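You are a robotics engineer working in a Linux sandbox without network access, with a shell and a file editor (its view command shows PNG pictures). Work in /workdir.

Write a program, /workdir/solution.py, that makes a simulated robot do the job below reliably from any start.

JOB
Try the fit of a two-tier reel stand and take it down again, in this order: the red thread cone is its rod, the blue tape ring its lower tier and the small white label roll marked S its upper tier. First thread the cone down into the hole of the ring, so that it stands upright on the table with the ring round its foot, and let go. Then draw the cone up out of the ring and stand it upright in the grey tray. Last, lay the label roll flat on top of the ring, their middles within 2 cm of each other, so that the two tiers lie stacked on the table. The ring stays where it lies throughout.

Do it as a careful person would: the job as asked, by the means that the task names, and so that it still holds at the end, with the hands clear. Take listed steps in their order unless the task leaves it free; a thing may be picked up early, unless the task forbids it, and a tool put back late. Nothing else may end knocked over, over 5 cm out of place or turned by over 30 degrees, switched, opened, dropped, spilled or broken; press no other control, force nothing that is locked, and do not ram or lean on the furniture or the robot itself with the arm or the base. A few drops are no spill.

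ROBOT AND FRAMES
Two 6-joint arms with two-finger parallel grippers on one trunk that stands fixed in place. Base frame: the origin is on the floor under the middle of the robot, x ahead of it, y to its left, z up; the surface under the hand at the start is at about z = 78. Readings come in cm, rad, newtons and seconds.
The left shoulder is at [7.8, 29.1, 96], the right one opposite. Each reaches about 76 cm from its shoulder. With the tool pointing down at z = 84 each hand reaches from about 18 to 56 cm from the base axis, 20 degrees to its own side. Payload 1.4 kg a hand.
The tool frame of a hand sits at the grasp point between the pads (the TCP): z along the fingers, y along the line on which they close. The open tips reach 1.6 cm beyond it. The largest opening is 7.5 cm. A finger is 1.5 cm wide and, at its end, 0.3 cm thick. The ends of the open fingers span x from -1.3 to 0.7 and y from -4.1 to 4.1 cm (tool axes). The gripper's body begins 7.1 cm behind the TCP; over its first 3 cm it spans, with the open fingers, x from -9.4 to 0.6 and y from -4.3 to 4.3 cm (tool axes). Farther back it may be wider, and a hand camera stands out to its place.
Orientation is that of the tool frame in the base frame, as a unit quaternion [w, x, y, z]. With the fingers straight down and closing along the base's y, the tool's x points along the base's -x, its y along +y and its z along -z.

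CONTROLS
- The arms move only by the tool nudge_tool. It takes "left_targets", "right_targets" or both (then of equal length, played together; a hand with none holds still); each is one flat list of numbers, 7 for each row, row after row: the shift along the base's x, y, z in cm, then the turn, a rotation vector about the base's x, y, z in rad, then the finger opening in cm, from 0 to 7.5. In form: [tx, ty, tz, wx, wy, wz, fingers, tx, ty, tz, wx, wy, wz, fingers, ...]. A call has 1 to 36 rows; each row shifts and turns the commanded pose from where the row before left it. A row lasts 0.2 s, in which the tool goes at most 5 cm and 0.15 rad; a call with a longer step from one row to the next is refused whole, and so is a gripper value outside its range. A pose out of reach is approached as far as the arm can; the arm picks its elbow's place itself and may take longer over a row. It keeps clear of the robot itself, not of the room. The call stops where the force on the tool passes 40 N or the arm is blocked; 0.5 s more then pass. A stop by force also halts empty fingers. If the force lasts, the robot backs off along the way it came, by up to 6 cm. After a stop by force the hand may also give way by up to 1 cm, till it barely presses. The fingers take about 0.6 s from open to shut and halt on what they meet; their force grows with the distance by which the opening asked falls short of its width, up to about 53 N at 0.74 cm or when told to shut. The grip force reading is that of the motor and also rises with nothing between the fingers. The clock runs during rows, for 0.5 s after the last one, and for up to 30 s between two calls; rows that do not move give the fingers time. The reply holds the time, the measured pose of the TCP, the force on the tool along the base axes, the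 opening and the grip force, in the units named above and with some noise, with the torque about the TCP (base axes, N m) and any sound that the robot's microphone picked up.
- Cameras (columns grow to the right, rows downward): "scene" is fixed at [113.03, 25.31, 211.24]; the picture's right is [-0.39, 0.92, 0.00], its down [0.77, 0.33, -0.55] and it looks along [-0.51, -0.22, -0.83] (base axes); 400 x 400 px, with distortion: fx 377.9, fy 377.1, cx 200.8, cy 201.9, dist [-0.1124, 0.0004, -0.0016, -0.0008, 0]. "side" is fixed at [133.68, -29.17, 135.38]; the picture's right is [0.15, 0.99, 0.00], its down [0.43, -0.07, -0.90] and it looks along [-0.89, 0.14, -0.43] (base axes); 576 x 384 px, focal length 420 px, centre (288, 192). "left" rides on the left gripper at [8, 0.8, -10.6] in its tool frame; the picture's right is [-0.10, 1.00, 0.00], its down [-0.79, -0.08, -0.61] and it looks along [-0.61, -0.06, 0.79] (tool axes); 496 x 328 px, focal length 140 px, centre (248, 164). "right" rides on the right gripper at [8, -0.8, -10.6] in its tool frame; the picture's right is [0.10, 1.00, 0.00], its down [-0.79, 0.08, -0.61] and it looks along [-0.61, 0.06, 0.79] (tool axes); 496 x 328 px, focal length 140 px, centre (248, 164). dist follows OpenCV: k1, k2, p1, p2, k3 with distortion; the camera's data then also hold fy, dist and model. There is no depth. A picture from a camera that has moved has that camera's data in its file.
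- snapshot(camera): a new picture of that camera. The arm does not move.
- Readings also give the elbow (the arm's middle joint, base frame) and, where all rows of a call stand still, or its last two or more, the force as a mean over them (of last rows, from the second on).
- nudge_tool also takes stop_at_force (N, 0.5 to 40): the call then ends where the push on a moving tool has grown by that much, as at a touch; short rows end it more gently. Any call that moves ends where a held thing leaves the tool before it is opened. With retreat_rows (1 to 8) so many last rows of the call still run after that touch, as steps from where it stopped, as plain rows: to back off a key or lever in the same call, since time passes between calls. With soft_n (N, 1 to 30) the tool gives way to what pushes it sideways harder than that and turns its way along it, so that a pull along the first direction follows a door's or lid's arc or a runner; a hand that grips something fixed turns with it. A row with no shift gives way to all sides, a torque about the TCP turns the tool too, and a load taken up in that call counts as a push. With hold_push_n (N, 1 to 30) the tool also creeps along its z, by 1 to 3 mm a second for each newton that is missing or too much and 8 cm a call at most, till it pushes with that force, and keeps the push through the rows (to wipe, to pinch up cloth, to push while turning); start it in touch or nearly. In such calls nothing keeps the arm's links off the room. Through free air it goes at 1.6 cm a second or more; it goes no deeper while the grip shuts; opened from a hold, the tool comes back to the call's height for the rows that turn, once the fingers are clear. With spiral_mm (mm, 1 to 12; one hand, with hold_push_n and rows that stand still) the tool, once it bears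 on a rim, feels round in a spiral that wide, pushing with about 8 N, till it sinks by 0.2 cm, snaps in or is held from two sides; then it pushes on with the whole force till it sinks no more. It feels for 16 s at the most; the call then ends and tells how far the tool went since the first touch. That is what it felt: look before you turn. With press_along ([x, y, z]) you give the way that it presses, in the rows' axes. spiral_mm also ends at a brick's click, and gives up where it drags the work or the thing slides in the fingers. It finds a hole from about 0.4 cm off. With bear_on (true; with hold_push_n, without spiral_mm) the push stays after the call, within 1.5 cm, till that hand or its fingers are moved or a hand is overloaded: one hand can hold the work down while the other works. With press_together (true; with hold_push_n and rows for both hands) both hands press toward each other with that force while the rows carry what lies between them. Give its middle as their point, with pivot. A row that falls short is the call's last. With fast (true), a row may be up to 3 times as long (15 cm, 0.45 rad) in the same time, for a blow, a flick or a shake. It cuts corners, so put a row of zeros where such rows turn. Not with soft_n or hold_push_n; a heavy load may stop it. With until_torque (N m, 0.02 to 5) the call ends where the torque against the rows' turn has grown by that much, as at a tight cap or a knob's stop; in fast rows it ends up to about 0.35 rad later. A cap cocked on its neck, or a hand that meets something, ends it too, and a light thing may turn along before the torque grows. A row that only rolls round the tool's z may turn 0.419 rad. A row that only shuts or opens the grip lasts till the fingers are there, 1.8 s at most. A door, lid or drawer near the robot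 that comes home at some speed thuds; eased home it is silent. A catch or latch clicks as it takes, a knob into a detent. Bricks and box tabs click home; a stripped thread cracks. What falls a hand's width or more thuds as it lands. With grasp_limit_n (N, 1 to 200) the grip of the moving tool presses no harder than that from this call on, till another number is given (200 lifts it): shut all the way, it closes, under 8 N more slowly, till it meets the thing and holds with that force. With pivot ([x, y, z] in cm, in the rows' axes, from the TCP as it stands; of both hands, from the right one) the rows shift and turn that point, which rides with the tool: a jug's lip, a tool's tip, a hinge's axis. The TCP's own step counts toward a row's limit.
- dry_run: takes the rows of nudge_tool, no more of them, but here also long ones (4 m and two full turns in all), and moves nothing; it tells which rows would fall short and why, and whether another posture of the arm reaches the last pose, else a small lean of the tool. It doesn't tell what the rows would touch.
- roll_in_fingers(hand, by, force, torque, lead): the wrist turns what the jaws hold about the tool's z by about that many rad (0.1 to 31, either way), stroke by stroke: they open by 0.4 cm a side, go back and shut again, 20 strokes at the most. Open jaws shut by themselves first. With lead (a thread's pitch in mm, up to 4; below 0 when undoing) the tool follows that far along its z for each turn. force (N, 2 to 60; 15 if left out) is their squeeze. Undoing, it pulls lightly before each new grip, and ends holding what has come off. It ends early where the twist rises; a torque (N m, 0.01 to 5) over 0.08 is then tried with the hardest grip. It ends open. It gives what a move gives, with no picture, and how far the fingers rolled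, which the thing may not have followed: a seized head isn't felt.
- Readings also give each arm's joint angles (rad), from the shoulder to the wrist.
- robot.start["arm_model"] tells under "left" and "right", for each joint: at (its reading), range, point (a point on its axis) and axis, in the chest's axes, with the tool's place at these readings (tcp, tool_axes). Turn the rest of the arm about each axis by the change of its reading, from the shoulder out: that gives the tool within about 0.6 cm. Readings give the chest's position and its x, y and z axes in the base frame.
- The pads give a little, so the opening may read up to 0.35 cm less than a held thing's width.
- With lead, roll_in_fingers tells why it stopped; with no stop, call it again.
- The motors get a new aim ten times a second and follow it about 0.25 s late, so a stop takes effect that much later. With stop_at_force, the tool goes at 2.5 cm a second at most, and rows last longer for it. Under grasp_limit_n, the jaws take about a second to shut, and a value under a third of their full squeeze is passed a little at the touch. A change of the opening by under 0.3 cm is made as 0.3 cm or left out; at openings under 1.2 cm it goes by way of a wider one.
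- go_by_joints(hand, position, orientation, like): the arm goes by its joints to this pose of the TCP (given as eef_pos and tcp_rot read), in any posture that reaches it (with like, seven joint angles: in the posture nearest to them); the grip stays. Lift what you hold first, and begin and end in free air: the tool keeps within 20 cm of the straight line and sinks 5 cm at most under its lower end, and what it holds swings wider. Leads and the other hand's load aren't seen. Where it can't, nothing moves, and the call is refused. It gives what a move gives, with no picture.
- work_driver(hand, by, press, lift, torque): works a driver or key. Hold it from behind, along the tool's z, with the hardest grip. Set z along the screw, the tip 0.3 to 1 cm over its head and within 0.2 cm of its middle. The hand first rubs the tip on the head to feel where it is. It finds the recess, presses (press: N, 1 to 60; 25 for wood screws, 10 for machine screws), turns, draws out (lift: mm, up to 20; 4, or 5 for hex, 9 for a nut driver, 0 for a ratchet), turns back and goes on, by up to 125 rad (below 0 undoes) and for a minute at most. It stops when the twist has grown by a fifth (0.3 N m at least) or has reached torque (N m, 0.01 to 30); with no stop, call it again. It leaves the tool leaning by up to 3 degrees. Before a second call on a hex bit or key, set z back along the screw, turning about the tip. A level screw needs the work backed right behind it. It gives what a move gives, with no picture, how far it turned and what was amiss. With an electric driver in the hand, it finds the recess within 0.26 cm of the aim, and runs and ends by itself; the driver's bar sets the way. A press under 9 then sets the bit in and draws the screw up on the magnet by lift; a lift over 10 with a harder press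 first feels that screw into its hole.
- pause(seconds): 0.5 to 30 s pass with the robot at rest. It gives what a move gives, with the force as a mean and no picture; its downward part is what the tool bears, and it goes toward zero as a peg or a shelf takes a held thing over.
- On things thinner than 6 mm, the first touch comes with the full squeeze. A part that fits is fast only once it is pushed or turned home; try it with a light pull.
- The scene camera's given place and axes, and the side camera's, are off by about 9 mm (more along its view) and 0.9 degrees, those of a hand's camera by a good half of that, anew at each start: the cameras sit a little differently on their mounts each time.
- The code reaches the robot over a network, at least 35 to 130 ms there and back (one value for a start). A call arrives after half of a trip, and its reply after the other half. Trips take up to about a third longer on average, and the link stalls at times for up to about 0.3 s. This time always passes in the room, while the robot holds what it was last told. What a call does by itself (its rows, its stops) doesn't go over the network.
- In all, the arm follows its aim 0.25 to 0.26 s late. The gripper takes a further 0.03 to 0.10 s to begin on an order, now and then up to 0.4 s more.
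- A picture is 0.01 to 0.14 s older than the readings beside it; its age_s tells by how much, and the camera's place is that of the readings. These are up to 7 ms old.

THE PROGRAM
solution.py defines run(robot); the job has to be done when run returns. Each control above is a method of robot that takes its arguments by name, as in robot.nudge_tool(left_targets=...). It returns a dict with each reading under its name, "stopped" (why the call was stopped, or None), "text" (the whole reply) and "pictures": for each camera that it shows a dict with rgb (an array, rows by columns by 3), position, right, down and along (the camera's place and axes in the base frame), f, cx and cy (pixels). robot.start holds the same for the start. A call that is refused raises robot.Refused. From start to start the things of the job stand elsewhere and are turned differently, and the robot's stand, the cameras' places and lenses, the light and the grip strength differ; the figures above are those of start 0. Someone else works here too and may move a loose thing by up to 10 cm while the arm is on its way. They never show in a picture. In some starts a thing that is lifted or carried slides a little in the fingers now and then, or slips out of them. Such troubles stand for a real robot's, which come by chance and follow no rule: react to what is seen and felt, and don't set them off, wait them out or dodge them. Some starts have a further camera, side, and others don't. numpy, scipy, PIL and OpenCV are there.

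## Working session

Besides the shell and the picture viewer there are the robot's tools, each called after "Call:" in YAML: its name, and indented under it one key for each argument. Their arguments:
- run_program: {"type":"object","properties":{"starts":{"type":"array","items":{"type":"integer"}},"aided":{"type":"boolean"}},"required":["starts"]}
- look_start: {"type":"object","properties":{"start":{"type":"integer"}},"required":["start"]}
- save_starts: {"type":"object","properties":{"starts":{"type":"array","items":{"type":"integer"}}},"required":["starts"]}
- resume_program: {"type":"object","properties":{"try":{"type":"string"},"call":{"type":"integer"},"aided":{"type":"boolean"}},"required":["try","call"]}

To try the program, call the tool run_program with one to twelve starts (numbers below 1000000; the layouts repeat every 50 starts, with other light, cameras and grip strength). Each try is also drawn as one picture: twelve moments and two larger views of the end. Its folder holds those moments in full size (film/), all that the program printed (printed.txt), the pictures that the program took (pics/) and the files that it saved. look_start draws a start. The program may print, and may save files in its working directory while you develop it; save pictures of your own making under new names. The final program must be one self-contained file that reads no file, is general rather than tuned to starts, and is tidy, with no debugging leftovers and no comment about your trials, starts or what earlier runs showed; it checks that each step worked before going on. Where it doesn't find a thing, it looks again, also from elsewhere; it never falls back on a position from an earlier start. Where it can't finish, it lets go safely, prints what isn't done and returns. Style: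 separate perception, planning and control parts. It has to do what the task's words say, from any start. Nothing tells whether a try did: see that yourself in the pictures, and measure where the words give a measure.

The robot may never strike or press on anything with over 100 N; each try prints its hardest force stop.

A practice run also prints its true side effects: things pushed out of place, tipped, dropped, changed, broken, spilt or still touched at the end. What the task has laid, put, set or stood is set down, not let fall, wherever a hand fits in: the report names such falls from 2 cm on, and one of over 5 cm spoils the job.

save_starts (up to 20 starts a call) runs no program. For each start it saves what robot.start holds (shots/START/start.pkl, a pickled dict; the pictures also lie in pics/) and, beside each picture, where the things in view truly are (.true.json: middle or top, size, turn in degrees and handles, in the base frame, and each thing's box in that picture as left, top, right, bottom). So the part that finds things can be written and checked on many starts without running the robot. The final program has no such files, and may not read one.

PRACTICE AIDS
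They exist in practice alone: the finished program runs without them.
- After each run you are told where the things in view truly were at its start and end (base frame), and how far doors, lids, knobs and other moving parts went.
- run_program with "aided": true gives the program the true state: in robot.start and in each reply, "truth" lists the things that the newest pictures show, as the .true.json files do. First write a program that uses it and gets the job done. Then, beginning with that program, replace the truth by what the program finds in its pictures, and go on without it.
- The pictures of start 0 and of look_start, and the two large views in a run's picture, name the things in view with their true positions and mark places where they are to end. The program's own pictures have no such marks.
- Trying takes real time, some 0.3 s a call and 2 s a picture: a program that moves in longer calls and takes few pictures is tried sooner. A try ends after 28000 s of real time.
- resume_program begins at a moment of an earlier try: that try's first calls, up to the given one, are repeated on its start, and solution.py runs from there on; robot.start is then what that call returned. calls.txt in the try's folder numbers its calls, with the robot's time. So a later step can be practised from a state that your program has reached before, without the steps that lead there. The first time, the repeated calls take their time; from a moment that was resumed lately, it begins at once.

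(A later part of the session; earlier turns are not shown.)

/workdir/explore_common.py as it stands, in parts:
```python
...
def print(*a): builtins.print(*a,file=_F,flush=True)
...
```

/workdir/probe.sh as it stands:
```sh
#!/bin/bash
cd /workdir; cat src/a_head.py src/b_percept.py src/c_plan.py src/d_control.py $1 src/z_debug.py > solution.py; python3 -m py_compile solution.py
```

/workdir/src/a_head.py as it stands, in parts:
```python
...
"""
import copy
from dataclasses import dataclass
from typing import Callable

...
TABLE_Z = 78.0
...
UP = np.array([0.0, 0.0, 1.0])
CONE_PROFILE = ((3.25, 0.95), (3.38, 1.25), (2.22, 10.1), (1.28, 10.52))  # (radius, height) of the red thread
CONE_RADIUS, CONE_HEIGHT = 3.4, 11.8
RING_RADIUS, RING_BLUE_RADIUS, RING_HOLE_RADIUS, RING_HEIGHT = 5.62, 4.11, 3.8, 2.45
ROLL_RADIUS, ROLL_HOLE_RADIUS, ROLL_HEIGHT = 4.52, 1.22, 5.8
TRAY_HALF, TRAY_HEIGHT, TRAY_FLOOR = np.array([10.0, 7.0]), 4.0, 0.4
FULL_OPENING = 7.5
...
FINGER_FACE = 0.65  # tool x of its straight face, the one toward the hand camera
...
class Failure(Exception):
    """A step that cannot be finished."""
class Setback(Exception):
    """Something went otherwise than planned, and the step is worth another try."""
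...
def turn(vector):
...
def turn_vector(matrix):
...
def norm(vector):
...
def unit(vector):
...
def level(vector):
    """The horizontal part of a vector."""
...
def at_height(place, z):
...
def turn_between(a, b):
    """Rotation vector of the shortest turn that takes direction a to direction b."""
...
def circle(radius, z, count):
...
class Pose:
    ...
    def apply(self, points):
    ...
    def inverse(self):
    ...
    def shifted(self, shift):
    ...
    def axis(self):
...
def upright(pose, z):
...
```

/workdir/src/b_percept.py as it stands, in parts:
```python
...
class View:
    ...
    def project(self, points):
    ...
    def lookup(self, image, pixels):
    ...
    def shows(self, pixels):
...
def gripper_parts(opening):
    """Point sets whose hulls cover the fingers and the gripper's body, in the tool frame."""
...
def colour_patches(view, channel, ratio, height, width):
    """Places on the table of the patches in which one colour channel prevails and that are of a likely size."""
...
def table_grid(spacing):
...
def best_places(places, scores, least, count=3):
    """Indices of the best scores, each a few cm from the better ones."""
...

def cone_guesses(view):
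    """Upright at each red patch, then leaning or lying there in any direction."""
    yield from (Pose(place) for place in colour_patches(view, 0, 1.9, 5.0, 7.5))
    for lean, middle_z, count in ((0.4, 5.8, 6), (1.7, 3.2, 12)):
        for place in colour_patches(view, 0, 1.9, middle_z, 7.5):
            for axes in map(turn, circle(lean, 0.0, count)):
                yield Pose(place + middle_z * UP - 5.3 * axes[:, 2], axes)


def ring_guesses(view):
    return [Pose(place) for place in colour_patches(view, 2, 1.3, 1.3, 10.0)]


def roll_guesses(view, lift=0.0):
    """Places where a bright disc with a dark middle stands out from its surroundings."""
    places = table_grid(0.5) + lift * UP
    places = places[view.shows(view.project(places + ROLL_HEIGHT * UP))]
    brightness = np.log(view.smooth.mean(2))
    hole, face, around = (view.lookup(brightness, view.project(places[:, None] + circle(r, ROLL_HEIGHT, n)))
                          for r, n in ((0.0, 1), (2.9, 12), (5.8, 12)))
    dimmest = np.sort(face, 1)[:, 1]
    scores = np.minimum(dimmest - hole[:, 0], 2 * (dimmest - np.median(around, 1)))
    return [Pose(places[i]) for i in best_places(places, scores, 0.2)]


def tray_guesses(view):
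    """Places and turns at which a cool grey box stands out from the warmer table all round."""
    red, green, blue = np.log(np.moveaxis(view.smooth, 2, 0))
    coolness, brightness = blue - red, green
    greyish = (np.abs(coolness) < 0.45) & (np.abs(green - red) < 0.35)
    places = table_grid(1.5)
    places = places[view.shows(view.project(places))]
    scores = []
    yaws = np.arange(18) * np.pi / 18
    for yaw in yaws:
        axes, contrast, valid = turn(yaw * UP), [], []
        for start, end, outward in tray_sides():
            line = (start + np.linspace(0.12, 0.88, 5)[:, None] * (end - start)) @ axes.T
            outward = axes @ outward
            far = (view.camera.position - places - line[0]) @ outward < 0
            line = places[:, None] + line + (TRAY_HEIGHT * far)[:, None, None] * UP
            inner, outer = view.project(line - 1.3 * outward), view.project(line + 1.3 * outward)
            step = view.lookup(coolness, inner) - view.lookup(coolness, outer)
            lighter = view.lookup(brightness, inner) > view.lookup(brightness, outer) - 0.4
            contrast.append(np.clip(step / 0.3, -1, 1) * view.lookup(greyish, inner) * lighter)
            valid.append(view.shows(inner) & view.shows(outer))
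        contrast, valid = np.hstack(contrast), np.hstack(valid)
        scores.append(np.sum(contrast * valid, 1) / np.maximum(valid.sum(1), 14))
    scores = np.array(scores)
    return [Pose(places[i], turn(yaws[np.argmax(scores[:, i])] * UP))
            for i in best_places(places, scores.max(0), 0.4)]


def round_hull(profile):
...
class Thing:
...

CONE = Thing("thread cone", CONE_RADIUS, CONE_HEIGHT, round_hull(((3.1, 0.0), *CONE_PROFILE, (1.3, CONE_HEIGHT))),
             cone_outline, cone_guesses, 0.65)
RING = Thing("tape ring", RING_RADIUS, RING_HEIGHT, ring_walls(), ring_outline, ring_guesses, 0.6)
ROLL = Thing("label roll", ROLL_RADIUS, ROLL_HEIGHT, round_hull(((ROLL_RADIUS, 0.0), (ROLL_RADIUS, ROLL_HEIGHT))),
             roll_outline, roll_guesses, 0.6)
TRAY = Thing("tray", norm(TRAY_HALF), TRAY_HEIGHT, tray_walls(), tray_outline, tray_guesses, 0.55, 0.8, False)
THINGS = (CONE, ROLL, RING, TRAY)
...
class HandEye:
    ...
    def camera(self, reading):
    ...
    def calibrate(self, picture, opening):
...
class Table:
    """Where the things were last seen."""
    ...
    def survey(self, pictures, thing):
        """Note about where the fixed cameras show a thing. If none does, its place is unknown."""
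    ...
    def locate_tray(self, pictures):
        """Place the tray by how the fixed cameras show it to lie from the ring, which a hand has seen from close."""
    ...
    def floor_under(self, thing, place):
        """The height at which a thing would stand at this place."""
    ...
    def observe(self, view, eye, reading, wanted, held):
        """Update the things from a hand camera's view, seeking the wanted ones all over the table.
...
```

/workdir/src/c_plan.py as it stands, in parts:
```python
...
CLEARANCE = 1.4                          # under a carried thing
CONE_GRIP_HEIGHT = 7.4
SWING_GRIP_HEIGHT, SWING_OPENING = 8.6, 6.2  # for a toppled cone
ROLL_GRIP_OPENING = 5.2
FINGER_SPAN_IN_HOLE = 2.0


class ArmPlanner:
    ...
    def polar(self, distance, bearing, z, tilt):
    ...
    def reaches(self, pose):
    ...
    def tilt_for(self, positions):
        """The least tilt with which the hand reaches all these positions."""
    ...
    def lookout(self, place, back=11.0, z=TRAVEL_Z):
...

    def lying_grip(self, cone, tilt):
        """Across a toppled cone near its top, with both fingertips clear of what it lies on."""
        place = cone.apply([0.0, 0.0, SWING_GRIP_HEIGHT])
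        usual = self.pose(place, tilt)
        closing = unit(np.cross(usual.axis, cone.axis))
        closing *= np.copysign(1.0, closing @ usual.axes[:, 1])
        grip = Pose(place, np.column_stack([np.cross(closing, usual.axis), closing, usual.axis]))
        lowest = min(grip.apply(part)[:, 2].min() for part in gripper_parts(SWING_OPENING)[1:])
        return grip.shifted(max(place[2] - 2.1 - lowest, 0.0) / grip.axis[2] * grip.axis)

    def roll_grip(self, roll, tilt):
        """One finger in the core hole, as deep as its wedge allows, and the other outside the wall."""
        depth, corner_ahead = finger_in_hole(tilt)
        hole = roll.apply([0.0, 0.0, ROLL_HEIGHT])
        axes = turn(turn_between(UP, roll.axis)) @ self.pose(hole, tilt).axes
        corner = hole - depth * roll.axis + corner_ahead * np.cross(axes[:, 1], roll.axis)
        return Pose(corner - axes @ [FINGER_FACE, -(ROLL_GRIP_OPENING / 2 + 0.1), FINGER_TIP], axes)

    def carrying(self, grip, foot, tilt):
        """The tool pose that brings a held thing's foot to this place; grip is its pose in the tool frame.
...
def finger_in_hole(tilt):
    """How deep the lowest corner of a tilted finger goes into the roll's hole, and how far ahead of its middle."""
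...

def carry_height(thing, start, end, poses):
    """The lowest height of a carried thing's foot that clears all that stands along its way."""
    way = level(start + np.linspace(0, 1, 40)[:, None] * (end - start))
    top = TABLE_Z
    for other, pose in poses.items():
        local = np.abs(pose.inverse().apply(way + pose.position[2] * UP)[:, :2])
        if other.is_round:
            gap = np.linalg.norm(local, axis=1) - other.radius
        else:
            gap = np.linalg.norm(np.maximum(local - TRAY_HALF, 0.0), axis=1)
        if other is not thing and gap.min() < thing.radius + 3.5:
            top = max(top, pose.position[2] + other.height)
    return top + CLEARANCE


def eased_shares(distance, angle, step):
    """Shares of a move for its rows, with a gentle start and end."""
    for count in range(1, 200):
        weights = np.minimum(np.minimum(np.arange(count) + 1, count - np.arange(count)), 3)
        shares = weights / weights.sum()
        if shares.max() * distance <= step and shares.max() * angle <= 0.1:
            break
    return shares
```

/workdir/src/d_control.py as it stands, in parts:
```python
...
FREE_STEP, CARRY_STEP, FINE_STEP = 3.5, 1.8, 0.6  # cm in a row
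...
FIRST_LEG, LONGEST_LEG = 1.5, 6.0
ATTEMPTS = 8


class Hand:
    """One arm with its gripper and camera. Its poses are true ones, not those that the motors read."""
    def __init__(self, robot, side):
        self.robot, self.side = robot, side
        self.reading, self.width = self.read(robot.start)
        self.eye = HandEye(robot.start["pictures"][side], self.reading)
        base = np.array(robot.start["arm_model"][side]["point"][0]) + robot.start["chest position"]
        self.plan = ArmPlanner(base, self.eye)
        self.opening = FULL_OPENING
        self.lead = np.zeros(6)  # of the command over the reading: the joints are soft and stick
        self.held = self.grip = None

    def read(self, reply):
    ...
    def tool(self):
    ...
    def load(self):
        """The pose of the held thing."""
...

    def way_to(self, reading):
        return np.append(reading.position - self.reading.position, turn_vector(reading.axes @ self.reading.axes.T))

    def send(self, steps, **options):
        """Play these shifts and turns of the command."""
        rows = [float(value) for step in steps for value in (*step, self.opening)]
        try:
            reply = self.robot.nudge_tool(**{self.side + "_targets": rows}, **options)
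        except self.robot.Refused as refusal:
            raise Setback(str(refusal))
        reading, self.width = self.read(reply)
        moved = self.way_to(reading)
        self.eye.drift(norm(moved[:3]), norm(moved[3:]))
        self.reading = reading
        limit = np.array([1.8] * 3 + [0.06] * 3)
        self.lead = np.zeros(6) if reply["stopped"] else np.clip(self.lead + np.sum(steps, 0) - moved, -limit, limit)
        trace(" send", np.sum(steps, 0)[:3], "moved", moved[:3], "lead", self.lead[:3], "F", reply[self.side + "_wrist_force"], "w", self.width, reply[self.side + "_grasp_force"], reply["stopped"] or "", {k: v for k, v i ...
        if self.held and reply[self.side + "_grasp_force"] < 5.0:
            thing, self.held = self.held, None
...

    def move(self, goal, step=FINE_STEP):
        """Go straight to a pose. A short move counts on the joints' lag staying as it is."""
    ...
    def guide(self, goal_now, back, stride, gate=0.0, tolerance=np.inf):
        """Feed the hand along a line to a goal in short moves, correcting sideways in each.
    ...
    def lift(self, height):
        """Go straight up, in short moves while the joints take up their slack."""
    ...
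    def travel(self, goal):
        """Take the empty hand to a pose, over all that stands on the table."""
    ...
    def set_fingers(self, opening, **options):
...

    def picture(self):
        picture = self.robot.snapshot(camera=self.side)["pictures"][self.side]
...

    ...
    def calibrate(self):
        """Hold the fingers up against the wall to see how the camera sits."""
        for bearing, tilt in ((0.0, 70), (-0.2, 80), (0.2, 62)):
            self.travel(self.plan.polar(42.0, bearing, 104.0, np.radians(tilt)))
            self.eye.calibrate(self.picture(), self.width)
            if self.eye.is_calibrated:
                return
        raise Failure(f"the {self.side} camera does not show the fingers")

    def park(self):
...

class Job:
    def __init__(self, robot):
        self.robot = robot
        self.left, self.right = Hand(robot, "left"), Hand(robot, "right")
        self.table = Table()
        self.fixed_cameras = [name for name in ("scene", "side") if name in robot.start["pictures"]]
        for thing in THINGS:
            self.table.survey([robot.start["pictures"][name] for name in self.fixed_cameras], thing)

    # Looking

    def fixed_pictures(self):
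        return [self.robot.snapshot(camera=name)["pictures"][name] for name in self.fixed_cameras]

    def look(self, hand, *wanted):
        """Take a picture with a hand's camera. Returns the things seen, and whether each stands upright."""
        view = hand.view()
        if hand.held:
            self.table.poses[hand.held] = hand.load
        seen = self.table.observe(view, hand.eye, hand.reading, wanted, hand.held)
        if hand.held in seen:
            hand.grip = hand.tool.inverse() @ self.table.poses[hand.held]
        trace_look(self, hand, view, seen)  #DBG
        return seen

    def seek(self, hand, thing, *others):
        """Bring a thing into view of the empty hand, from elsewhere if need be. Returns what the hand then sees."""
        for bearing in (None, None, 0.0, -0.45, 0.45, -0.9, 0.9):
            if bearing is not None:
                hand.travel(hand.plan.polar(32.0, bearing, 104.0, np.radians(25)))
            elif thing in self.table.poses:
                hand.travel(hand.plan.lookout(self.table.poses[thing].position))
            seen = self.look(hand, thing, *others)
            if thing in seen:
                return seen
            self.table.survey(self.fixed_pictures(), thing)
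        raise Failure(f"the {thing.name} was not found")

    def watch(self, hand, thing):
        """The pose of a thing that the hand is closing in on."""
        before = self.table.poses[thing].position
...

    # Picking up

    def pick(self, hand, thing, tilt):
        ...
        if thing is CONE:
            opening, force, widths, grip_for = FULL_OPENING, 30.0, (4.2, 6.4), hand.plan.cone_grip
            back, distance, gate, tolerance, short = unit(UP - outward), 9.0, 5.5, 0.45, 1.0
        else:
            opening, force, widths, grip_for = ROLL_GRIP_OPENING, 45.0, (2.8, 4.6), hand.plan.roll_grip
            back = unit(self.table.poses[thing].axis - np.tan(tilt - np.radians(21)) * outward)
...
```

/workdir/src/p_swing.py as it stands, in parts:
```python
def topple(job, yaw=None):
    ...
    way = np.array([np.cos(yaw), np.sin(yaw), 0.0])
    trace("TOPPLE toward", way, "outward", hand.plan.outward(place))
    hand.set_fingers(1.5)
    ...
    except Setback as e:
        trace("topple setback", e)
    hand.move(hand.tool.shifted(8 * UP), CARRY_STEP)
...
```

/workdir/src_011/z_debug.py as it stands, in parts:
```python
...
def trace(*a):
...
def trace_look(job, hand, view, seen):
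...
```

```bash
cd /workdir && cat > t11.py <<'E'
import sys,glob,pickle,re,numpy as np
for d in sorted(glob.glob(f'runs/{sys.argv[1]}_*')):
    L=open(d+'/out.txt').read().splitlines(); print(d)
    i=[k for k,l in enumerate(L) if l.startswith('== force')][0]
    print('  ',[l for l in L if l.startswith(('==','short'))])
    for l in L[i:]:
        l=re.sub(r' +',' ',l)
        if l.startswith(' send'): print('    w',l.split('] w ')[1][:40].split(' t ')[0],'F',l.split(' F ')[1].split(']')[0]+']',end=' ')
        if l.startswith('LOOK'): print(re.sub(r' err \[.*?\] \S+','',l).split('|')[0][5:150])
    print()
E
python3 t11.py 014
```

```text
runs/014_start0
   ['== lying tilt 0.0', 'short 0.63', '== force 6.0']
    w 5.09 6.4 F [0.5, -1.3, 2.9] 36 left tcp [48.11 22.23 80.67] cone* [39.78 19.95 81.64] ax[54.7 15.5] T[45.6, 21.6] z75.5 t97
    w 5.09 6.7 F [4.1, -0.4, -2.3] 38 left tcp [46.64 22.52 81.9 ] cone* [38.29 20.22 82.39] ax[55. 15.6] T[44.2, 22.0] z76.8 t93
    w 5.09 6.2 F [4.8, 0.0, -2.1] 40 left tcp [44.81 21.55 85.81] cone* [36.62 19.32 84.32] ax[54.2 15.3] T[42.4, 21.2] z79.7 t80 
    w 5.06 4.5 F [4.4, -1.5, -1.3] 42 left tcp [42.43 20.67 87.73] cone* [37.84 19.31 80.41] ax[24.7 8.1] T[40.5, 20.5] z78.3 t28 
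    w 5.06 4.8 F [5.2, 0.7, -1.0] 44 left tcp [39.2 19.76 88.03] cone* [34.62 18.38 80.71] ax[24.6 8.1] T[37.4, 19.7] z78.6 t28 
    w 5.06 5.4 F [4.9, -0.7, -1.7] 46 left tcp [36.52 18.9 87.7 ] cone* [31.92 17.54 80.39] ax[24.7 8.2] T[34.7, 18.9] z78.3 t28 
    w 5.06 4.8 F [0.5, -0.2, -3.2] 48 left tcp [36.35 18.98 89.22] cone* [31.71 17.62 81.94] ax[24.9 8.1] T[34.6, 18.9] z79.7 t28
    w 5.06 4.9 F [2.8, -0.6, -0.1] 50 left tcp [36.2 18.93 89.67] cone* [35.5 18.8 80.92] ax[-0.8 3.3] T[35.6, 19.6] z80.4 t3
    w 4.99 31.3 F [2.9, 0.8, -0.3] 52 left tcp [36.12 18.88 89.68] cone* [35.45 18.71 80.97] ax[-1.3 3.7] T[35.5, 19.5] z80.4 t3

runs/014_start1
   ['== lying tilt 0.0', 'short 0.0', '== force 3.0']
    w 5.12 6.1 F [-7.2, -0.3, 0.1] 36 left tcp [50.86 25.66 82.36] cone* [44.53 20.08 80.88] ax[41.9 37.4] T[49.1, 24.1] z77.6 t80
    w 5.12 6.2 F [8.0, 0.3, -2.0] 38 left tcp [49.85 24.83 82.91] cone* [43.54 19.36 80.92] ax[41.7 36.5] T[48.2, 23.4] z77.5 t76
    w 5.12 5.9 F [6.1, 0.5, -1.9] 40 left tcp [48.22 23.27 85.85] cone* [43.78 19.44 79.87] ax[26.4 22.9] T[46.8, 22.2] z77.7 t42
    w 5.12 5.7 F [6.3, -0.5, -1.4] 42 left tcp [46.37 21.78 87.02] cone* [41.99 17.92 81.02] ax[25.9 23. ] T[45.0, 20.8] z78.8 t42
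    w 5.12 5.2 F [5.6, -0.1, -0.9] 44 left tcp [44.8 20.35 87.14] cone* [40.39 16.51 81.14] ax[26.1 23. ] T[43.4, 19.4] z78.9 t42
    w 5.12 5.6 F [5.1, 0.1, -1.5] 46 left tcp [43.09 18.62 86.84] cone* [38.7 14.78 80.82] ax[26. 22.9] T[41.7, 17.8] z78.6 t42
    w 5.12 5.5 F [0.7, 1.2, -3.4] 48 left tcp [42.87 18.53 88.55] cone* [38.45 14.69 82.53] ax[26.4 23.2] T[41.5, 17.7] z80.3 t42
    w 5.12 5.4 F [4.2, -1.4, -1.4] 50 left tcp [42.8 18.63 86.48] cone [42.01 18.88 78. ] T[41.6, 19.5] z79.6 t14
    w 5.05 26.7 F [3.6, -1.3, -1.5] 52 left tcp [42.79 18.6 86.44] cone [42.02 18.85 78. ] T[41.6, 19.4] z79.6 t14

runs/014_start10
   ['== lying tilt 24.0', 'short 0.0', '== force 6.0']
    w 5.4 6.0 F [-1.0, 1.9, 0.8] 34 left tcp [ 42.97 -10.04 86.38] cone [ 43.09 -10.14 78. ] T[43.6, -9.2] z78.0 t0 
    w 5.4 5.4 F [-8.6, 9.9, -1.9] 36 left tcp [ 42.97 -10.02 86.37] cone [ 43.08 -10.12 78. ] T[43.7, -9.2] z78.0 t0 
    w 5.4 6.0 F [-9.7, 11.0, -3.5] 38 left tcp [42.83 -9.9 86.38] cone [42.91 -9.98 78. ] T[43.5, -9.0] z78.0 t1 
    w 5.4 6.1 F [-4.7, 5.7, -3.1] 40 left tcp [42.89 -9.92 86.63] cone [ 43.06 -10.1 78. ] T[43.5, -9.1] z78.2 t1 
    w 5.4 5.6 F [-5.4, 7.7, -2.8] 42 left tcp [42.92 -9.95 86.74] cone [ 43.01 -10.06 78. ] T[43.5, -9.1] z78.4 t0 
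    w 5.4 6.0 F [2.8, -2.9, -2.1] 44 left tcp [ 43.01 -10.12 86.84] cone [ 43.15 -10.25 78. ] T[43.6, -9.3] z78.6 t0 
    w 5.4 5.1 F [-0.4, 1.1, -2.7] 46 left tcp [ 42.95 -10.1 88.8 ] cone* [ 43.08 -10.25 80.43] ax[-0.2 0.7] T[43.6, -9.3] z80.5 t0 
    w 5.4 5.3 F [1.8, -1.3, -1.1] 48 left tcp [ 42.94 -10.03 88.71] cone* [ 43.68 -10.87 80.42] ax[-4.6 5.5] T[43.7, -9.5] z80.1 t6 
    w 5.32 30.0 F [0.5, -0.2, -2.3] 50 left tcp [ 42.86 -10.1 88.7 ] cone* [ 43.6 -10.92 80.42] ax[-4.6 5.5] T[43.7, -9.5] z80.1 t6 

runs/014_start3
   ['== lying tilt 0.0', 'short 0.0', '== force 3.0']
    w 5.26 7.9 F [0.1, 1.7, 0.9] 40 left tcp [37.3 7.33 86.67] cone [37.17 7.37 78. ] T[37.5, 7.7] z78.0 t0
    w 5.26 7.2 F [0.2, 0.1, -0.2] 42 left tcp [37.29 7.33 86.69] cone [37.17 7.36 78. ] T[37.5, 7.7] z78.0 t0
    w 5.26 7.4 F [-0.5, 0.6, -1.1] 44 left tcp [37.17 7.41 86.74] cone [37.04 7.44 78. ] T[37.4, 7.7] z78.0 t0
    w 5.26 8.0 F [0.7, -0.1, -0.9] 46 left tcp [37.3 7.37 87.03] cone [37.21 7.37 78. ] T[37.5, 7.7] z78.4 t0
    w 5.26 7.5 F [-4.0, 2.1, -2.6] 48 left tcp [37.18 7.43 87.04] cone [37.05 7.45 78. ] T[37.4, 7.7] z78.5 t1
    w 5.26 7.5 F [-1.9, 1.4, -3.2] 50 left tcp [37.28 7.29 87.23] cone [37.2 7.3 78. ] T[37.5, 7.6] z78.9 t0
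    w 5.26 7.6 F [0.7, -0.2, -3.0] 52 left tcp [37.3 7.31 88.98] cone* [37.11 7.42 80.26] ax[ 0.4 -0.5] T[37.5, 7.6] z80.5 t1
    w 5.26 7.8 F [1.5, -1.3, -1.1] 54 left tcp [37.02 7.49 89.29] cone* [40.51 4.99 81.76] ax[-23.7 16.8] T[38.2, 7.1] z79.5 t29
    w 5.23 27.1 F [2.2, -1.7, -2.2] 56 left tcp [36.97 7.5 89.28] cone* [40.46 5. 81.72] ax[-23.6 16.7] T[38.1, 7.1] z79.5 t29

runs/014_start8
   ['== lying tilt 16.0', 'short 0.0', '== force 3.0']
    w 5.24 3.6 F [-1.6, 0.7, 1.0] 35 left tcp [48.16 -4.79 81. ] cone* [50.65 3.15 81.87] ax[-16.5 -54.3] T[48.7, -2.5] z75.5 t97 
    w 5.24 3.2 F [-0.1, -1.1, -2.9] 37 left tcp [48.01 -3.59 81.66] ring [57.33 -8.19 78. ] T[57.1, -7.8] z78.0 t0
    w 5.2 2.1 F [3.4, -3.6, -2.1] 39 left tcp [49.08 -1.33 85.88] cone* [52.1 4.1 80.12] ax[-19.9 -34.8] T[49.8, 0.6] z76.8 t45 
    w 3.55 0.1 stopped in row 5 (left hand): t F [1.2, -0.9, -2.0] 
```

```bash
cd /workdir && python3 - <<'E'
p='src/c_plan.py'; s=open(p).read()
a=s.index('    def lying_grip'); b=s.index('    def roll_grip')
s=s[:a]+'''    def lying_grip(self, cone, tilt, height, aside):
        """Across a toppled cone, at this height along it, with both fingertips clear of what it lies on."""
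        place = cone.apply([0.0, 0.0, height])
        usual = self.pose(place, tilt)
        closing = unit(np.cross(usual.axis, cone.axis))
        closing *= np.copysign(1.0, closing @ usual.axes[:, 1])
        grip = Pose(place + aside * closing, np.column_stack([np.cross(closing, usual.axis), closing, usual.axis]))
        lowest = min(grip.apply(part)[:, 2].min() for part in gripper_parts(LYING_OPENING)[1:])
        return grip.shifted(max(place[2] - 2.0 - lowest, 0.0) / grip.axis[2] * grip.axis)

    def lying_choice(self, poses):
        """The tilt, height and offset of the lying grip that leaves most room beside the fingers."""
        cone = poses[CONE]
        tilt = next((tilt for tilt in np.arange(0.0, 0.7, 0.04)
                     if self.reaches(self.lying_grip(cone, tilt, 9.0, 0.0).shifted(4.0 * UP))), 0.7)
        tips = [[x, y * (LYING_OPENING / 2 + 0.3), 1.0] for x in (-0.8, FINGER_FACE) for y in (-1, 1)]

        def room(choice):
            points = self.lying_grip(cone, *choice).apply(tips)
            return min([0.6] + [gaps(other, pose, points).min() for other, pose in poses.items() if other is not CONE])

        return max(((tilt, height, aside) for height in (8.8, 9.4, 8.0) for aside in (0.0, -0.45, 0.45)), key=room)

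    def righting_path(self, cone, tool, floor):
        """Tool poses that tip a cone up over the edge of its foot, while it swings between the fingers.

        Its weight swings it at first. Then the edge is pressed on the floor, whose friction does the rest.
        """
        swing = turn_between(cone.axis, UP)
        heel = cone.position + CONE_FOOT_RADIUS * np.cross(cone.axis, unit(swing))
        lever, pivot = tool.position - heel, at_height(heel, floor)
        end = pivot + turn(swing) @ lever
        usual = self.pose(end, self.tilt_for([end])).axes
        spin = turn_between(turn(swing) @ tool.axes[:, 1], usual[:, 1])
        slip = turn_vector((turn(spin) @ turn(swing) @ tool.axes).T @ usual)
        count = 2 + int(cone.lean / 0.35)
        for share in np.arange(1, count + 1) / count:
            press = 0.8 * ((1 - share) * cone.lean < 0.7)
            axes = turn(share * swing) @ turn(min(1.6 * share, 1.0) * spin @ turn(swing)) @ tool.axes
            yield Pose(pivot + turn(share * swing) @ lever - press * UP, axes @ turn(share * slip))

'''+s[b:]
s=s.replace("SWING_GRIP_HEIGHT, SWING_OPENING = 8.6, 6.2  # for a toppled cone\n","LYING_OPENING = 6.2\n")
a=s.index('def carry_height'); b=s.index('def eased_shares')
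s=s[:a]+'''def gaps(thing, pose, points):
    """How far these points lie from a thing's wall, seen from above."""
    local = np.abs(pose.inverse().apply(level(points) + pose.position[2] * UP)[:, :2])
    if thing.is_round:
        return np.linalg.norm(local, axis=1) - thing.radius
    beyond = local - TRAY_HALF
    return np.linalg.norm(np.maximum(beyond, 0.0), axis=1) - np.minimum(beyond.max(1), 0.0)


def carry_height(thing, start, end, poses):
    """The lowest height of a carried thing's foot that clears all that stands along its way."""
    way = start + np.linspace(0, 1, 40)[:, None] * (end - start)
    return CLEARANCE + max([TABLE_Z] + [pose.position[2] + other.height for other, pose in poses.items()
                                        if other is not thing and gaps(other, pose, way).min() < thing.radius + 3.5])


'''+s[b:]
open(p,'w').write(s)

p='src/a_head.py'; s=open(p).read()
s=s.replace("CONE_RADIUS, CONE_HEIGHT = 3.4, 11.8","CONE_RADIUS, CONE_FOOT_RADIUS, CONE_HEIGHT = 3.4, 3.1, 11.8")
open(p,'w').write(s)

p='src/b_percept.py'; s=open(p).read()
s=s.replace('''CONE = Thing("thread cone", CONE_RADIUS, CONE_HEIGHT, round_hull(((3.1, 0.0), *CONE_PROFILE, (1.3, CONE_HEIGHT))),
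             cone_outline, cone_guesses, 0.65)''','''CONE = Thing("thread cone", CONE_RADIUS, CONE_HEIGHT,
             round_hull(((CONE_FOOT_RADIUS, 0.0), *CONE_PROFILE, (1.3, CONE_HEIGHT))), cone_outline, cone_guesses, 0.65)''')
a=s.index('def cone_guesses'); b=s.index('def ring_guesses')
s=s[:a]+'''def leaning_poses(point, height, lean, count):
    """Poses that lean in each direction, with the point at this height on their axis."""
    return [Pose(point - height * axes[:, 2], axes) for axes in map(turn, circle(lean, 0.0, count))]


def cone_guesses(view):
    """Upright at each red patch, then leaning or lying there."""
    for lean, middle_z, count in ((0.0, 5.3, 1), (0.4, 5.8, 6), (1.7, 3.2, 12)):
        for place in colour_patches(view, 0, 1.9, middle_z, 7.5):
            yield from leaning_poses(place + middle_z * UP, 5.3, lean, count)


'''+s[b:]
a=s.index('def roll_guesses'); b=s.index('def tray_guesses')
s=s[:a]+'''def disc_places(view, z):
    """Places at this height where a bright disc with a dark middle stands out from its surroundings."""
    places = level(table_grid(0.5)) + z * UP
    places = places[view.shows(view.project(places))]
    brightness = np.log(view.smooth.mean(2))
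    hole, face, around = (view.lookup(brightness, view.project(places[:, None] + circle(r, 0.0, n)))
                          for r, n in ((0.0, 1), (2.7, 12), (5.8, 12)))
    dimmest = np.sort(face, 1)[:, 1]
    scores = np.minimum(dimmest - hole[:, 0], 2 * (dimmest - np.median(around, 1)))
    return places[best_places(places, scores, 0.2)]


def roll_guesses(view):
    """Upright on the table, then on top of the ring, then leaning on it."""
    for lean, rise, count in ((0.0, 0.0, 1), (0.0, RING_HEIGHT, 1), (0.4, 1.3, 6)):
        for place in disc_places(view, TABLE_Z + rise + ROLL_HEIGHT):
            yield from leaning_poses(place, ROLL_HEIGHT, lean, count)


'''+s[b:]
open(p,'w').write(s)

p='src/d_control.py'; s=open(p).read()
a=s.index('class Job:')
head=s[:a]
head=head.replace("ATTEMPTS = 8\n","TOPPLED = 0.7      # rad of lean, beyond which the cone is stood up before it is picked\nSWING_SQUEEZE = 6.0\nATTEMPTS = 10\n")
head=head.replace('''        self.held = self.grip = None
''','''        self.held = self.grip = None    # the thing in the fingers and its pose in the tool frame
        self.tilt = self.origin = None  # of the tool as it took the thing, and where that stood
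''')
head=head.replace('''"_grasp_force"] < 5.0:''','''"_grasp_force"] < 2.0:''')
head=head.replace('''    def way_to(self''','''    def carrying(self, foot):
        return self.plan.carrying(self.grip, foot, self.tilt)

    def way_to(self''')
head=head.replace('''    def picture(self):''','''    def grasp(self, thing, pose, force, widths):
        self.set_fingers(0.0, grasp_limit_n=force)
        if not widths[0] < self.width < widths[1]:
            raise Setback(f"the grip missed the {thing.name}")
        self.held, self.grip, self.origin = thing, self.tool.inverse() @ pose, pose.position

    def set_down(self):
        """Go straight down till the load rests on something."""
        lowest = min(self.load.apply(part)[:, 2].min() for part in self.held.parts)
        goal = self.tool.shifted((TABLE_Z - lowest) * UP)
        self.guide(lambda: goal, UP, 1.0)

    def let_go(self, thing):
        """Open the fingers and draw them clear of a thing."""
        self.held = None
        if thing is ROLL:
            self.set_fingers(ROLL_GRIP_OPENING)
            self.lift(2.5)
        else:
            self.set_fingers(FULL_OPENING)
            self.move(self.tool.shifted(-5.0 * self.tool.axis))
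        self.move(self.tool.shifted(4.0 * UP - 4.0 * self.plan.outward(self.tool.position)), CARRY_STEP)

    def picture(self):''')
open(p,'w').write(head+'''class Job:
    def __init__(self, robot):
        self.robot = robot
        self.left, self.right = Hand(robot, "left"), Hand(robot, "right")
        self.table = Table()
        self.poses = self.table.poses
        self.fixed_cameras = [name for name in ("scene", "side") if name in robot.start["pictures"]]
        for thing in THINGS:
            self.table.survey([robot.start["pictures"][name] for name in self.fixed_cameras], thing)

    # Looking

    def fixed_pictures(self):
        return [self.robot.snapshot(camera=name)["pictures"][name] for name in self.fixed_cameras]

    def look(self, hand, *wanted):
        """Take a picture with a hand's camera. Returns the things seen, and whether each stands upright."""
        view = hand.view()
        if hand.held:
            self.poses[hand.held] = hand.load
        seen = self.table.observe(view, hand.eye, hand.reading, wanted, hand.held)
        if hand.held in seen:
            hand.grip = hand.tool.inverse() @ self.poses[hand.held]
        trace_look(self, hand, view, seen)  #DBG
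        return seen

    def seek(self, hand, thing, *others):
        """Bring a thing into view of the empty hand, from elsewhere if need be. Returns what the hand then sees."""
        for bearing in (None, None, 0.0, -0.45, 0.45, -0.9, 0.9, None):
            if bearing is not None:
                hand.travel(hand.plan.polar(32.0, bearing, 104.0, np.radians(25)))
            elif thing in self.poses:
                hand.travel(hand.plan.lookout(self.poses[thing].position))
            seen = self.look(hand, thing, *others)
            if thing in seen:
                return seen
            self.table.survey(self.fixed_pictures(), thing)
        raise Failure(f"the {thing.name} was not found")

    def watch(self, hand, thing):
        """The pose of a thing that the hand is closing in on."""
        before = self.poses[thing].position
        if thing not in self.look(hand, thing):
            raise Setback(f"the {thing.name} is out of sight")
        if norm(self.poses[thing].position - before) > 2.5:
            raise Setback(f"the {thing.name} has moved")
        return self.poses[thing]

    def is_placed(self, thing, base, seen):
        offset = self.poses[base].inverse().apply(self.poses[thing].position)[:2]
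        trace("placed?", seen[thing], offset)  #DBG
        return seen[thing] and bool(np.all(np.abs(offset) < TRAY_HALF) if base is TRAY else norm(offset) < 1.4)

    # Picking up

    def pick(self, hand, thing, base):
        """Take a thing, with a tilt of the tool at which the hand also reaches the base."""
        z = TABLE_Z + 5.0 + (CONE_GRIP_HEIGHT if thing is CONE else ROLL_HEIGHT)
        hand.tilt = tilt = hand.plan.tilt_for([at_height(self.poses[end].position, z) for end in (thing, base)])
        trace("== put", thing.name, base.name, "tilt", np.degrees(tilt))  #DBG
        outward = hand.plan.outward(self.poses[thing].position)
        if thing is CONE:
            opening, force, widths, grip_for = FULL_OPENING, 30.0, (4.2, 6.4), hand.plan.cone_grip
            back, distance, gate, tolerance, short = unit(UP - outward), 9.0, 5.5, 0.45, 1.0
        else:
            opening, force, widths, grip_for = ROLL_GRIP_OPENING, 45.0, (2.8, 4.6), hand.plan.roll_grip
            back = unit(turn(turn_between(UP, self.poses[thing].axis)) @ (UP - np.tan(tilt - WEDGE_ANGLE) * outward))
            distance, gate, tolerance, short = 6.5, finger_in_hole(tilt)[0] + 0.5, 0.2, 0.4
        hand.set_fingers(opening)
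        hand.move(grip_for(self.poses[thing], tilt).shifted(distance * back), CARRY_STEP)
        if hand.guide(lambda: grip_for(self.watch(hand, thing), tilt), back, 2.5, gate, tolerance) > short:
            raise Setback(f"the fingers do not get round the {thing.name}")
        hand.grasp(thing, self.poses[thing], force, widths)
        self.look(hand)

    def stand_up(self, hand):
        """Take the toppled cone lightly near its top, tip it up onto its foot and let go."""
        choice = hand.plan.lying_choice(self.poses)
        trace("== stand up", *choice)  #DBG
        grip = hand.plan.lying_grip(self.poses[CONE], *choice)
        hand.set_fingers(LYING_OPENING)
        hand.move(grip.shifted(-10.0 * grip.axis), CARRY_STEP)
        if hand.guide(lambda: hand.plan.lying_grip(self.watch(hand, CONE), *choice), -grip.axis, 2.5, 4.5, 0.3) > 1.3:
            raise Setback("the fingers do not get round the toppled cone")
        hand.grasp(CONE, self.poses[CONE], SWING_SQUEEZE, (3.8, 5.9))
        for _ in range(4):
            self.look(hand)
            if hand.load.lean < 0.2:
                break
            floor = self.table.floor_under(CONE, hand.tool.position)
            height = hand.load.inverse().apply(hand.tool.position)[2]
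            for pose in hand.plan.righting_path(hand.load, hand.tool, floor):
                hand.move(pose)
            hand.grip = hand.tool.inverse() @ Pose(hand.tool.position - height * UP)
        hand.set_down()
        hand.let_go(CONE)

    # Setting down

    def carry(self, hand, place_now, *wanted):
        """Lift the load just clear of what stands along the way, and take it over a place in short legs."""
        z, leg = TABLE_Z, FIRST_LEG
        for _ in range(30):
            foot, place = hand.load.position, place_now()
            way = level(place - foot)
            if norm(way) < 1.0:
                return
            z = max(z, carry_height(hand.held, foot, place, self.poses))
            if foot[2] < z - 0.8:
                hand.lift(z - foot[2])
                leg = FIRST_LEG
            else:
                hand.move(hand.carrying(at_height(foot + min(leg, norm(way)) * unit(way), z)))
                leg = min(2 * leg, LONGEST_LEG)
            self.look(hand, *wanted)
        raise Setback("the hand does not get to its place")

    def lower(self, hand, base, *wanted):
        """Lower the load into or onto the middle of the base."""
        gate, tolerance = LOWERING[hand.held, base]

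        def goal_now():
            before = self.poses[base].position
            is_unseen = any(thing not in seen for seen in [self.look(hand, *wanted)] for thing in wanted)
            place = self.poses[base].position
            floor = self.table.floor_under(hand.held, place)
            if norm(place - before) > 2.5 or (is_unseen and hand.load.position[2] > floor + gate + 0.3):
                raise Setback(f"the {base.name} is not where it was")
            return hand.carrying(at_height(place, floor))

        if hand.guide(goal_now, UP, 1.5, gate, tolerance) > 1.2:
            raise Setback(f"the {hand.held.name} does not come down")

    def put(self, hand, thing, base):
        """Take a thing and set it down in or on a base, till it is seen to stand there."""
        wanted = () if base is TRAY else (base,)  # a hand's camera sees too little of the tray from over it
        is_set_down = is_troubled = False
        for _ in range(ATTEMPTS):
            try:
                if is_troubled and hand.held:
                    hand.set_fingers(0.0, grasp_limit_n=SQUEEZE[thing])
                    hand.lift(1.5)
                    self.look(hand, *wanted)
                elif is_troubled:
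                    hand.let_go(thing)
                is_troubled = False
                if not hand.held:
                    hand.calibrate()
                    if base not in self.poses:
                        self.seek(hand, base)
                    seen = self.seek(hand, thing, *wanted)
                    if is_set_down and self.is_placed(thing, base, seen):
                        return
                    is_set_down = False
                    if thing is CONE and self.poses[CONE].lean > TOPPLED:
                        self.stand_up(hand)
                        continue
                    self.pick(hand, thing, base)
                self.carry(hand, lambda: self.poses[base].position, *wanted)
                if base is TRAY:
                    self.table.locate_tray(self.fixed_pictures())
                    self.carry(hand, lambda: self.poses[base].position)
                self.lower(hand, base, *wanted)
                is_set_down = True
                hand.let_go(thing)
            except Setback as setback:
                trace("!! SETBACK", setback)  #DBG
                is_troubled = True
        raise Failure(f"the {thing.name} could not be set down at the {base.name}")

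    def withdraw(self, hand):
        """Set down what a hand still holds where it was taken from, and take the hand away."""
        thing = hand.held
        if thing:
            with suppress(Setback):
                self.carry(hand, lambda: hand.origin)
            with suppress(Setback):
                if hand.held:
                    hand.set_down()
            with suppress(Setback):
                hand.let_go(thing)
        with suppress(Setback):
            hand.park()


def run(robot):
    job = Job(robot)
    steps = [(job.left, CONE, RING, "thread the cone into the ring"),
             (job.left, CONE, TRAY, "stand the cone in the tray"),
             (job.right, ROLL, RING, "lay the label roll on the ring")]
    working = job.right
    for index, (hand, thing, base, _) in enumerate(steps):
        if hand is not working:
            job.withdraw(working)
            working = hand
        try:
            job.put(hand, thing, base)
        except Failure as failure:
            print(f"Stopped, because {failure}. Not done:", "; ".join(step[-1] for step in steps[index:]))
            break
    job.withdraw(working)
''')
s=open(p).read()
s=s.replace('''SWING_SQUEEZE = 6.0
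''','''SQUEEZE = {CONE: 30.0, ROLL: 45.0}
SWING_SQUEEZE = 6.0
LOWERING = {(CONE, RING): (RING_HEIGHT + 0.5, 0.17), (CONE, TRAY): (3.0, 1.0), (ROLL, RING): (0.7, 0.3)}  # gate, tolerance
''')
s=s.replace("opening, force, widths, grip_for = FULL_OPENING, 30.0,","opening, widths, grip_for = FULL_OPENING,").replace("opening, force, widths, grip_for = ROLL_GRIP_OPENING, 45.0,","opening, widths, grip_for = ROLL_GRIP_OPENING,").replace("self.poses[thing], force, widths)","self.poses[thing], SQUEEZE[thing], widths)")
s=s.replace('''        for bearing, tilt in ((0.0, 70), (-0.2, 80), (0.2, 62)):
            self.travel(self.plan.polar(42.0, bearing, 104.0, np.radians(tilt)))
            self.eye.calibrate(self.picture(), self.width)
            if self.eye.is_calibrated:
                return
        raise Failure(f"the {self.side} camera does not show the fingers")
''','''        for bearing, tilt in ((0.0, 70), (-0.2, 80), (0.2, 62)):
            if not self.eye.is_calibrated:
                self.travel(self.plan.polar(42.0, bearing, 104.0, np.radians(tilt)))
                self.eye.calibrate(self.picture(), self.width)
        if not self.eye.is_calibrated:
            raise Failure(f"the {self.side} camera does not show the fingers")
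''')
s=s.replace("is_unseen = any(thing not in seen for seen in [self.look(hand, *wanted)] for thing in wanted)","is_unseen = not set(wanted) <= set(self.look(hand, *wanted))")
open(p,'w').write(s)
p='src/c_plan.py'; s=open(p).read()
s=s.replace("FINGER_SPAN_IN_HOLE = 2.0\n","FINGER_SPAN_IN_HOLE = 2.0\nWEDGE_ANGLE = np.radians(21)             # between the tool's z and the middle line of a finger\n")
open(p,'w').write(s)
p='src/a_head.py'; s=open(p).read()
s=s.replace("import copy\n","import copy\nfrom contextlib import suppress\n")
open(p,'w').write(s)
E
cat > src/p_topple.py <<'E'

def topple(job, yaw=None):
    hand = job.left
    job.right.park()
    hand.calibrate()
    job.seek(hand, CONE, RING)
    yaw = np.radians(_TRUTH["thread cone"]["yaw"] + YAW) if yaw is None else yaw
    way = np.array([np.cos(yaw), np.sin(yaw), 0.0])
    for _ in range(3):
        place = job.table.poses[CONE].position
        trace("TOPPLE toward", way, "outward", hand.plan.outward(place))
        hand.set_fingers(1.5)
        try:
            hand.move(hand.plan.pose(at_height(place - 6.5 * way, 96), 0.4), CARRY_STEP)
            hand.move(hand.plan.pose(at_height(place - 6.5 * way, 88.5), 0.4), CARRY_STEP)
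            hand.move(hand.plan.pose(at_height(place + 5.5 * way, 89), 0.4), 1.2)
        except Setback as e:
            trace("topple setback", e)
        hand.move(hand.tool.shifted(8 * UP), CARRY_STEP)
        hand.set_fingers(FULL_OPENING)
        job.seek(hand, CONE, RING)
        if job.poses[CONE].lean > 1: break

YAW = 0
class Done(Exception): pass
def run(robot):
    job = Job(robot)
    topple(job)
    def stop(*a): raise Done("standing again")
    job.pick = stop
    job.put(job.left, CONE, RING)
E
./probe.sh src/p_topple.py; python3 t1.py | awk '{c=0; for(i=1;i<=NF;i++) if($i=="--") c++; print $1, c, $9,$10,"|", $23,$24, $14,$28}' | paste - - -
```

```text
0 0 3.4 1.00 | 0.6 1.00 0.4s 0.4s	1 0 0.3 1.00 | 1.0 0.93 0.5s 0.4s	2 0 1.0 1.00 | 1.2 0.85 0.4s 0.6s
3 0 0.8 1.00 | 0.7 1.00 0.4s 0.4s	4 0 1.5 1.00 | 1.7 0.99 0.4s 0.4s	5 0 2.4 1.00 | 0.5 0.99 0.4s 0.4s
6 0 1.1 1.00 | 2.5 0.78 0.4s 1.2s	7 0 0.7 1.00 | 1.6 0.87 0.4s 0.6s	8 0 1.6 1.00 | 2.2 0.87 0.4s 0.8s
9 0 2.6 1.00 | 1.4 0.85 0.5s 0.7s	10 0 0.5 0.99 | 1.6 0.87 0.5s 0.7s	11 0 1.2 0.99 | 0.9 1.00 0.5s 0.4s
12 0 3.1 1.00 | 2.1 0.74 0.9s 0.7s	13 0 1.8 1.00 | 0.3 0.92 0.4s 0.4s	14 0 1.3 1.00 | 0.6 1.00 0.5s 0.5s
15 0 0.3 1.00 | 1.0 1.00 0.5s 0.4s	16 0 1.5 1.00 | 1.5 0.95 0.5s 0.4s	17 0 1.8 1.00 | 0.6 0.95 0.5s 0.5s
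18 0 0.6 1.00 | 0.8 0.78 0.5s 0.8s	19 0 1.7 1.00 | 1.2 0.95 0.5s 0.5s	20 0 1.1 1.00 | 5.4 0.97 0.5s 0.4s
21 0 1.6 0.99 | 1.2 0.99 0.5s 0.8s	22 0 2.1 1.00 | 0.8 1.00 0.5s 0.4s	23 0 2.1 0.98 | 2.1 0.97 0.5s 0.5s
24 0 0.8 1.00 | 2.1 1.00 0.5s 0.5s	25 0 1.9 0.99 | 4.4 0.88 0.5s 1.0s	26 0 1.5 1.00 | 0.4 0.99 0.5s 0.5s
27 0 2.0 1.00 | 1.3 1.00 0.5s 0.5s	28 0 0.4 1.00 | 3.4 0.90 0.5s 0.8s	29 0 2.2 0.99 | 1.2 0.96 0.5s 0.5s
```

Call:
run_program:
  starts: [0,3,8,10,12,15]
  aided: true

```text
start 0: the program ran to its end; ended at 66 s after 48 calls; force stops 0; side effects: none; picture: runs/015_start0/film.png
truly, at the start (base frame, cm): thread cone middle [36.8, 19.2, 83.9], turned 40.0 degrees; olive table leaf top [41.5, -8.0, 78.0], turned -90.0 degrees; label tray top [51.5, 35.5, 78.4], turned 87.0 degrees; label roll middle [48.6, -39.3, 80.9], turned -61.0 degrees; masking tape middle [40.5, 2.6, 79.2], turned -90.0 degrees; sorting tray middle [51.5, 35.5, 80.0], turned 87.0 degrees; shirt back panel middle [69.0, -14.1, 78.3], its own corners [[59.4, 14.8, 78.3], [60.0, -42.5, 78.2], [63.8, -40.6, 78.4], [71.1, 2.0, 78.5]], 57% lying open
truly, at the end (base frame, cm): thread cone middle [36.5, 18.8, 83.9], turned 22.0 degrees; olive table leaf top [41.5, -8.0, 78.0], turned -90.0 degrees; label tray top [51.7, 35.9, 78.4], turned 87.0 degrees; label roll middle [48.6, -39.3, 80.9], turned -61.0 degrees; masking tape middle [40.5, 2.6, 79.2], turned -90.0 degrees; sorting tray middle [51.7, 35.9, 80.0], turned 87.0 degrees
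<run_path>.Done: standing again

start 3: the program ran to its end; ended at 85 s after 58 calls; force stops 0; side effects: none; picture: runs/015_start3/film.png
truly, at the start (base frame, cm): thread cone middle [39.0, 13.6, 83.9], turned 15.0 degrees; olive table leaf top [46.5, -8.0, 78.0], turned -90.0 degrees; label tray top [48.8, 31.8, 78.4], turned 152.0 degrees; label roll middle [50.1, -21.3, 80.9], turned -22.0 degrees; masking tape middle [45.6, -2.6, 79.2], turned -90.0 degrees; sorting tray middle [48.8, 31.8, 80.0], turned 152.0 degrees
truly, at the end (base frame, cm): thread cone middle [37.2, 8.1, 83.9], turned -25.0 degrees; olive table leaf top [46.5, -8.0, 78.0], turned -90.0 degrees; label tray top [48.8, 31.8, 78.4], turned 152.0 degrees; label roll middle [50.1, -21.3, 80.9], turned -22.0 degrees; masking tape middle [45.6, -2.6, 79.2], turned -90.0 degrees; sorting tray middle [48.8, 31.8, 80.0], turned 152.0 degrees
<run_path>.Done: standing again

start 8: the program ran to its end; ended at 70 s after 52 calls; force stops 0; side effects: none; picture: runs/015_start8/film.png
truly, at the start (base frame, cm): thread cone middle [52.7, 6.1, 83.9], turned -104.0 degrees; olive table leaf top [46.5, -13.0, 78.0], turned -90.0 degrees; label tray top [54.4, 26.7, 78.4], turned -106.0 degrees; label roll middle [37.7, -25.5, 80.9], turned -92.0 degrees; masking tape middle [57.0, -7.6, 79.2], turned -90.0 degrees; sorting tray middle [54.4, 26.7, 80.0], turned -106.0 degrees
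truly, at the end (base frame, cm): thread cone middle [48.1, 8.1, 83.9], turned 1.0 degrees; olive table leaf top [46.5, -13.0, 78.0], turned -90.0 degrees; label tray top [54.4, 26.7, 78.4], turned -106.0 degrees; label roll middle [37.7, -25.5, 80.9], turned -92.0 degrees; masking tape middle [57.1, -7.7, 79.2], turned -90.0 degrees; sorting tray middle [54.4, 26.7, 80.0], turned -106.0 degrees; looped cloth scrap middle [76.0, 23.7, 78.5]
<run_path>.Done: standing again

start 10: the program ran to its end; ended at 352 s after 306 calls; force stops 0; side effects: red cone tipped; red cone was dropped, not set down; thread cone was let fall 5 cm into its place; picture: runs/015_start10/film.png
truly, at the start (base frame, cm): thread cone middle [41.9, -0.9, 83.9], turned 107.0 degrees; olive table leaf top [51.5, -8.0, 78.0], turned -90.0 degrees; label tray top [55.0, 31.9, 78.4], turned 28.0 degrees; label roll middle [58.2, -24.6, 80.9], turned 101.0 degrees; masking tape middle [53.1, 2.9, 79.2], turned -90.0 degrees; sorting tray middle [55.0, 31.9, 80.0], turned 28.0 degrees
truly, at the end (base frame, cm): thread cone middle [60.1, -15.1, 80.8], turned -123.0 degrees; olive table leaf top [51.5, -8.0, 78.0], turned -90.0 degrees; label tray top [55.0, 31.9, 78.4], turned 28.0 degrees; label roll middle [58.2, -24.8, 80.9], turned 100.0 degrees; masking tape middle [53.1, 2.9, 79.2], turned -90.0 degrees; shirt back panel middle [79.0, -14.1, 78.3], its own corners [[69.4, 14.8, 78.3], [70.0, -42.5, 78.2], [73.8, -40.6, 78.4], [81.1, 2.0, 78.5]], 57% lying open; shirt back panel middle [87.3, -13.2, 78.2], its own corners [[68.4, 14.3, 78.2], [69.8, -41.2, 78.2], [104.6, -38.8, 78.2], [97.6, 6.3, 78.3]], 100% lying open; shirt back panel middle [87.6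, -12.3, 78.0], its own corners [[67.9, 16.2, 78.0], [70.4, -42.3, 78.0], [105.4, -38.6, 78.0], [102.6, 16.3, 78.0]], 100% lying open; shirt back panel middle [87.9, -13.9, 78.1], its own corners [[69.2, 15.6, 78.1], [70.1, -44.2, 78.0], [105.4, -41.1, 78.0], [103.1, 14.2, 78.1]], 100% lying open; sorting tray middle [55.0, 31.9, 80.0], turned 28.0 degrees
<run_path>.Failure: the thread cone could not be set down at the tape ring

start 12: the program ran to its end; ended at 44 s after 41 calls; force stops 0; side effects: red cone on the floor; red cone was dropped, not set down; thread cone was let fall 77 cm into its place; picture: runs/015_start12/film.png
truly, at the start (base frame, cm): thread cone middle [38.6, 12.2, 83.9], turned 132.0 degrees; olive table leaf top [46.5, -8.0, 78.0], turned -90.0 degrees; label tray top [45.3, 30.8, 78.4], turned -139.0 degrees; label roll middle [44.2, -37.5, 80.9], turned -69.0 degrees; masking tape middle [42.6, -3.4, 79.2], turned -90.0 degrees; sorting tray middle [45.3, 30.8, 80.0], turned -139.0 degrees
truly, at the end (base frame, cm): olive table leaf top [46.5, -8.0, 78.0], turned -90.0 degrees; label tray top [45.3, 30.8, 78.4], turned -139.0 degrees; label roll middle [44.2, -37.5, 80.9], turned -69.0 degrees; masking tape middle [42.6, -3.4, 79.2], turned -90.0 degrees; sorting tray middle [45.3, 30.8, 80.0], turned -139.0 degrees
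<run_path>.Failure: the thread cone was not found

start 15: the program ran to its end; ended at 52 s after 31 calls; force stops 0; side effects: none; picture: runs/015_start15/film.png
truly, at the start (base frame, cm): thread cone middle [40.2, -1.8, 83.9], turned 169.0 degrees; olive table leaf top [46.5, -8.0, 78.0], turned -90.0 degrees; label tray top [55.3, 28.5, 78.4], turned -23.0 degrees; label roll middle [53.0, -17.2, 80.9], turned -11.0 degrees; masking tape middle [56.0, -0.5, 79.2], turned -90.0 degrees; sorting tray middle [55.3, 28.5, 80.0], turned -23.0 degrees
truly, at the end (base frame, cm): thread cone middle [42.4, -10.2, 83.9], turned 162.0 degrees; olive table leaf top [46.5, -8.0, 78.0], turned -90.0 degrees; label tray top [55.3, 28.5, 78.4], turned -23.0 degrees; label roll middle [53.0, -17.2, 80.9], turned -11.0 degrees; masking tape middle [56.0, -0.5, 79.2], turned -90.0 degrees; sorting tray middle [55.3, 28.5, 80.0], turned -23.0 degrees; shirt back panel middle [74.0, -14.1, 78.3], its own corners [[64.4, 14.8, 78.3], [65.0, -42.5, 78.2], [68.8, -40.6, 78.4], [76.1, 2.0, 78.5]], 57% lying open
<run_path>.Done: standing again
```

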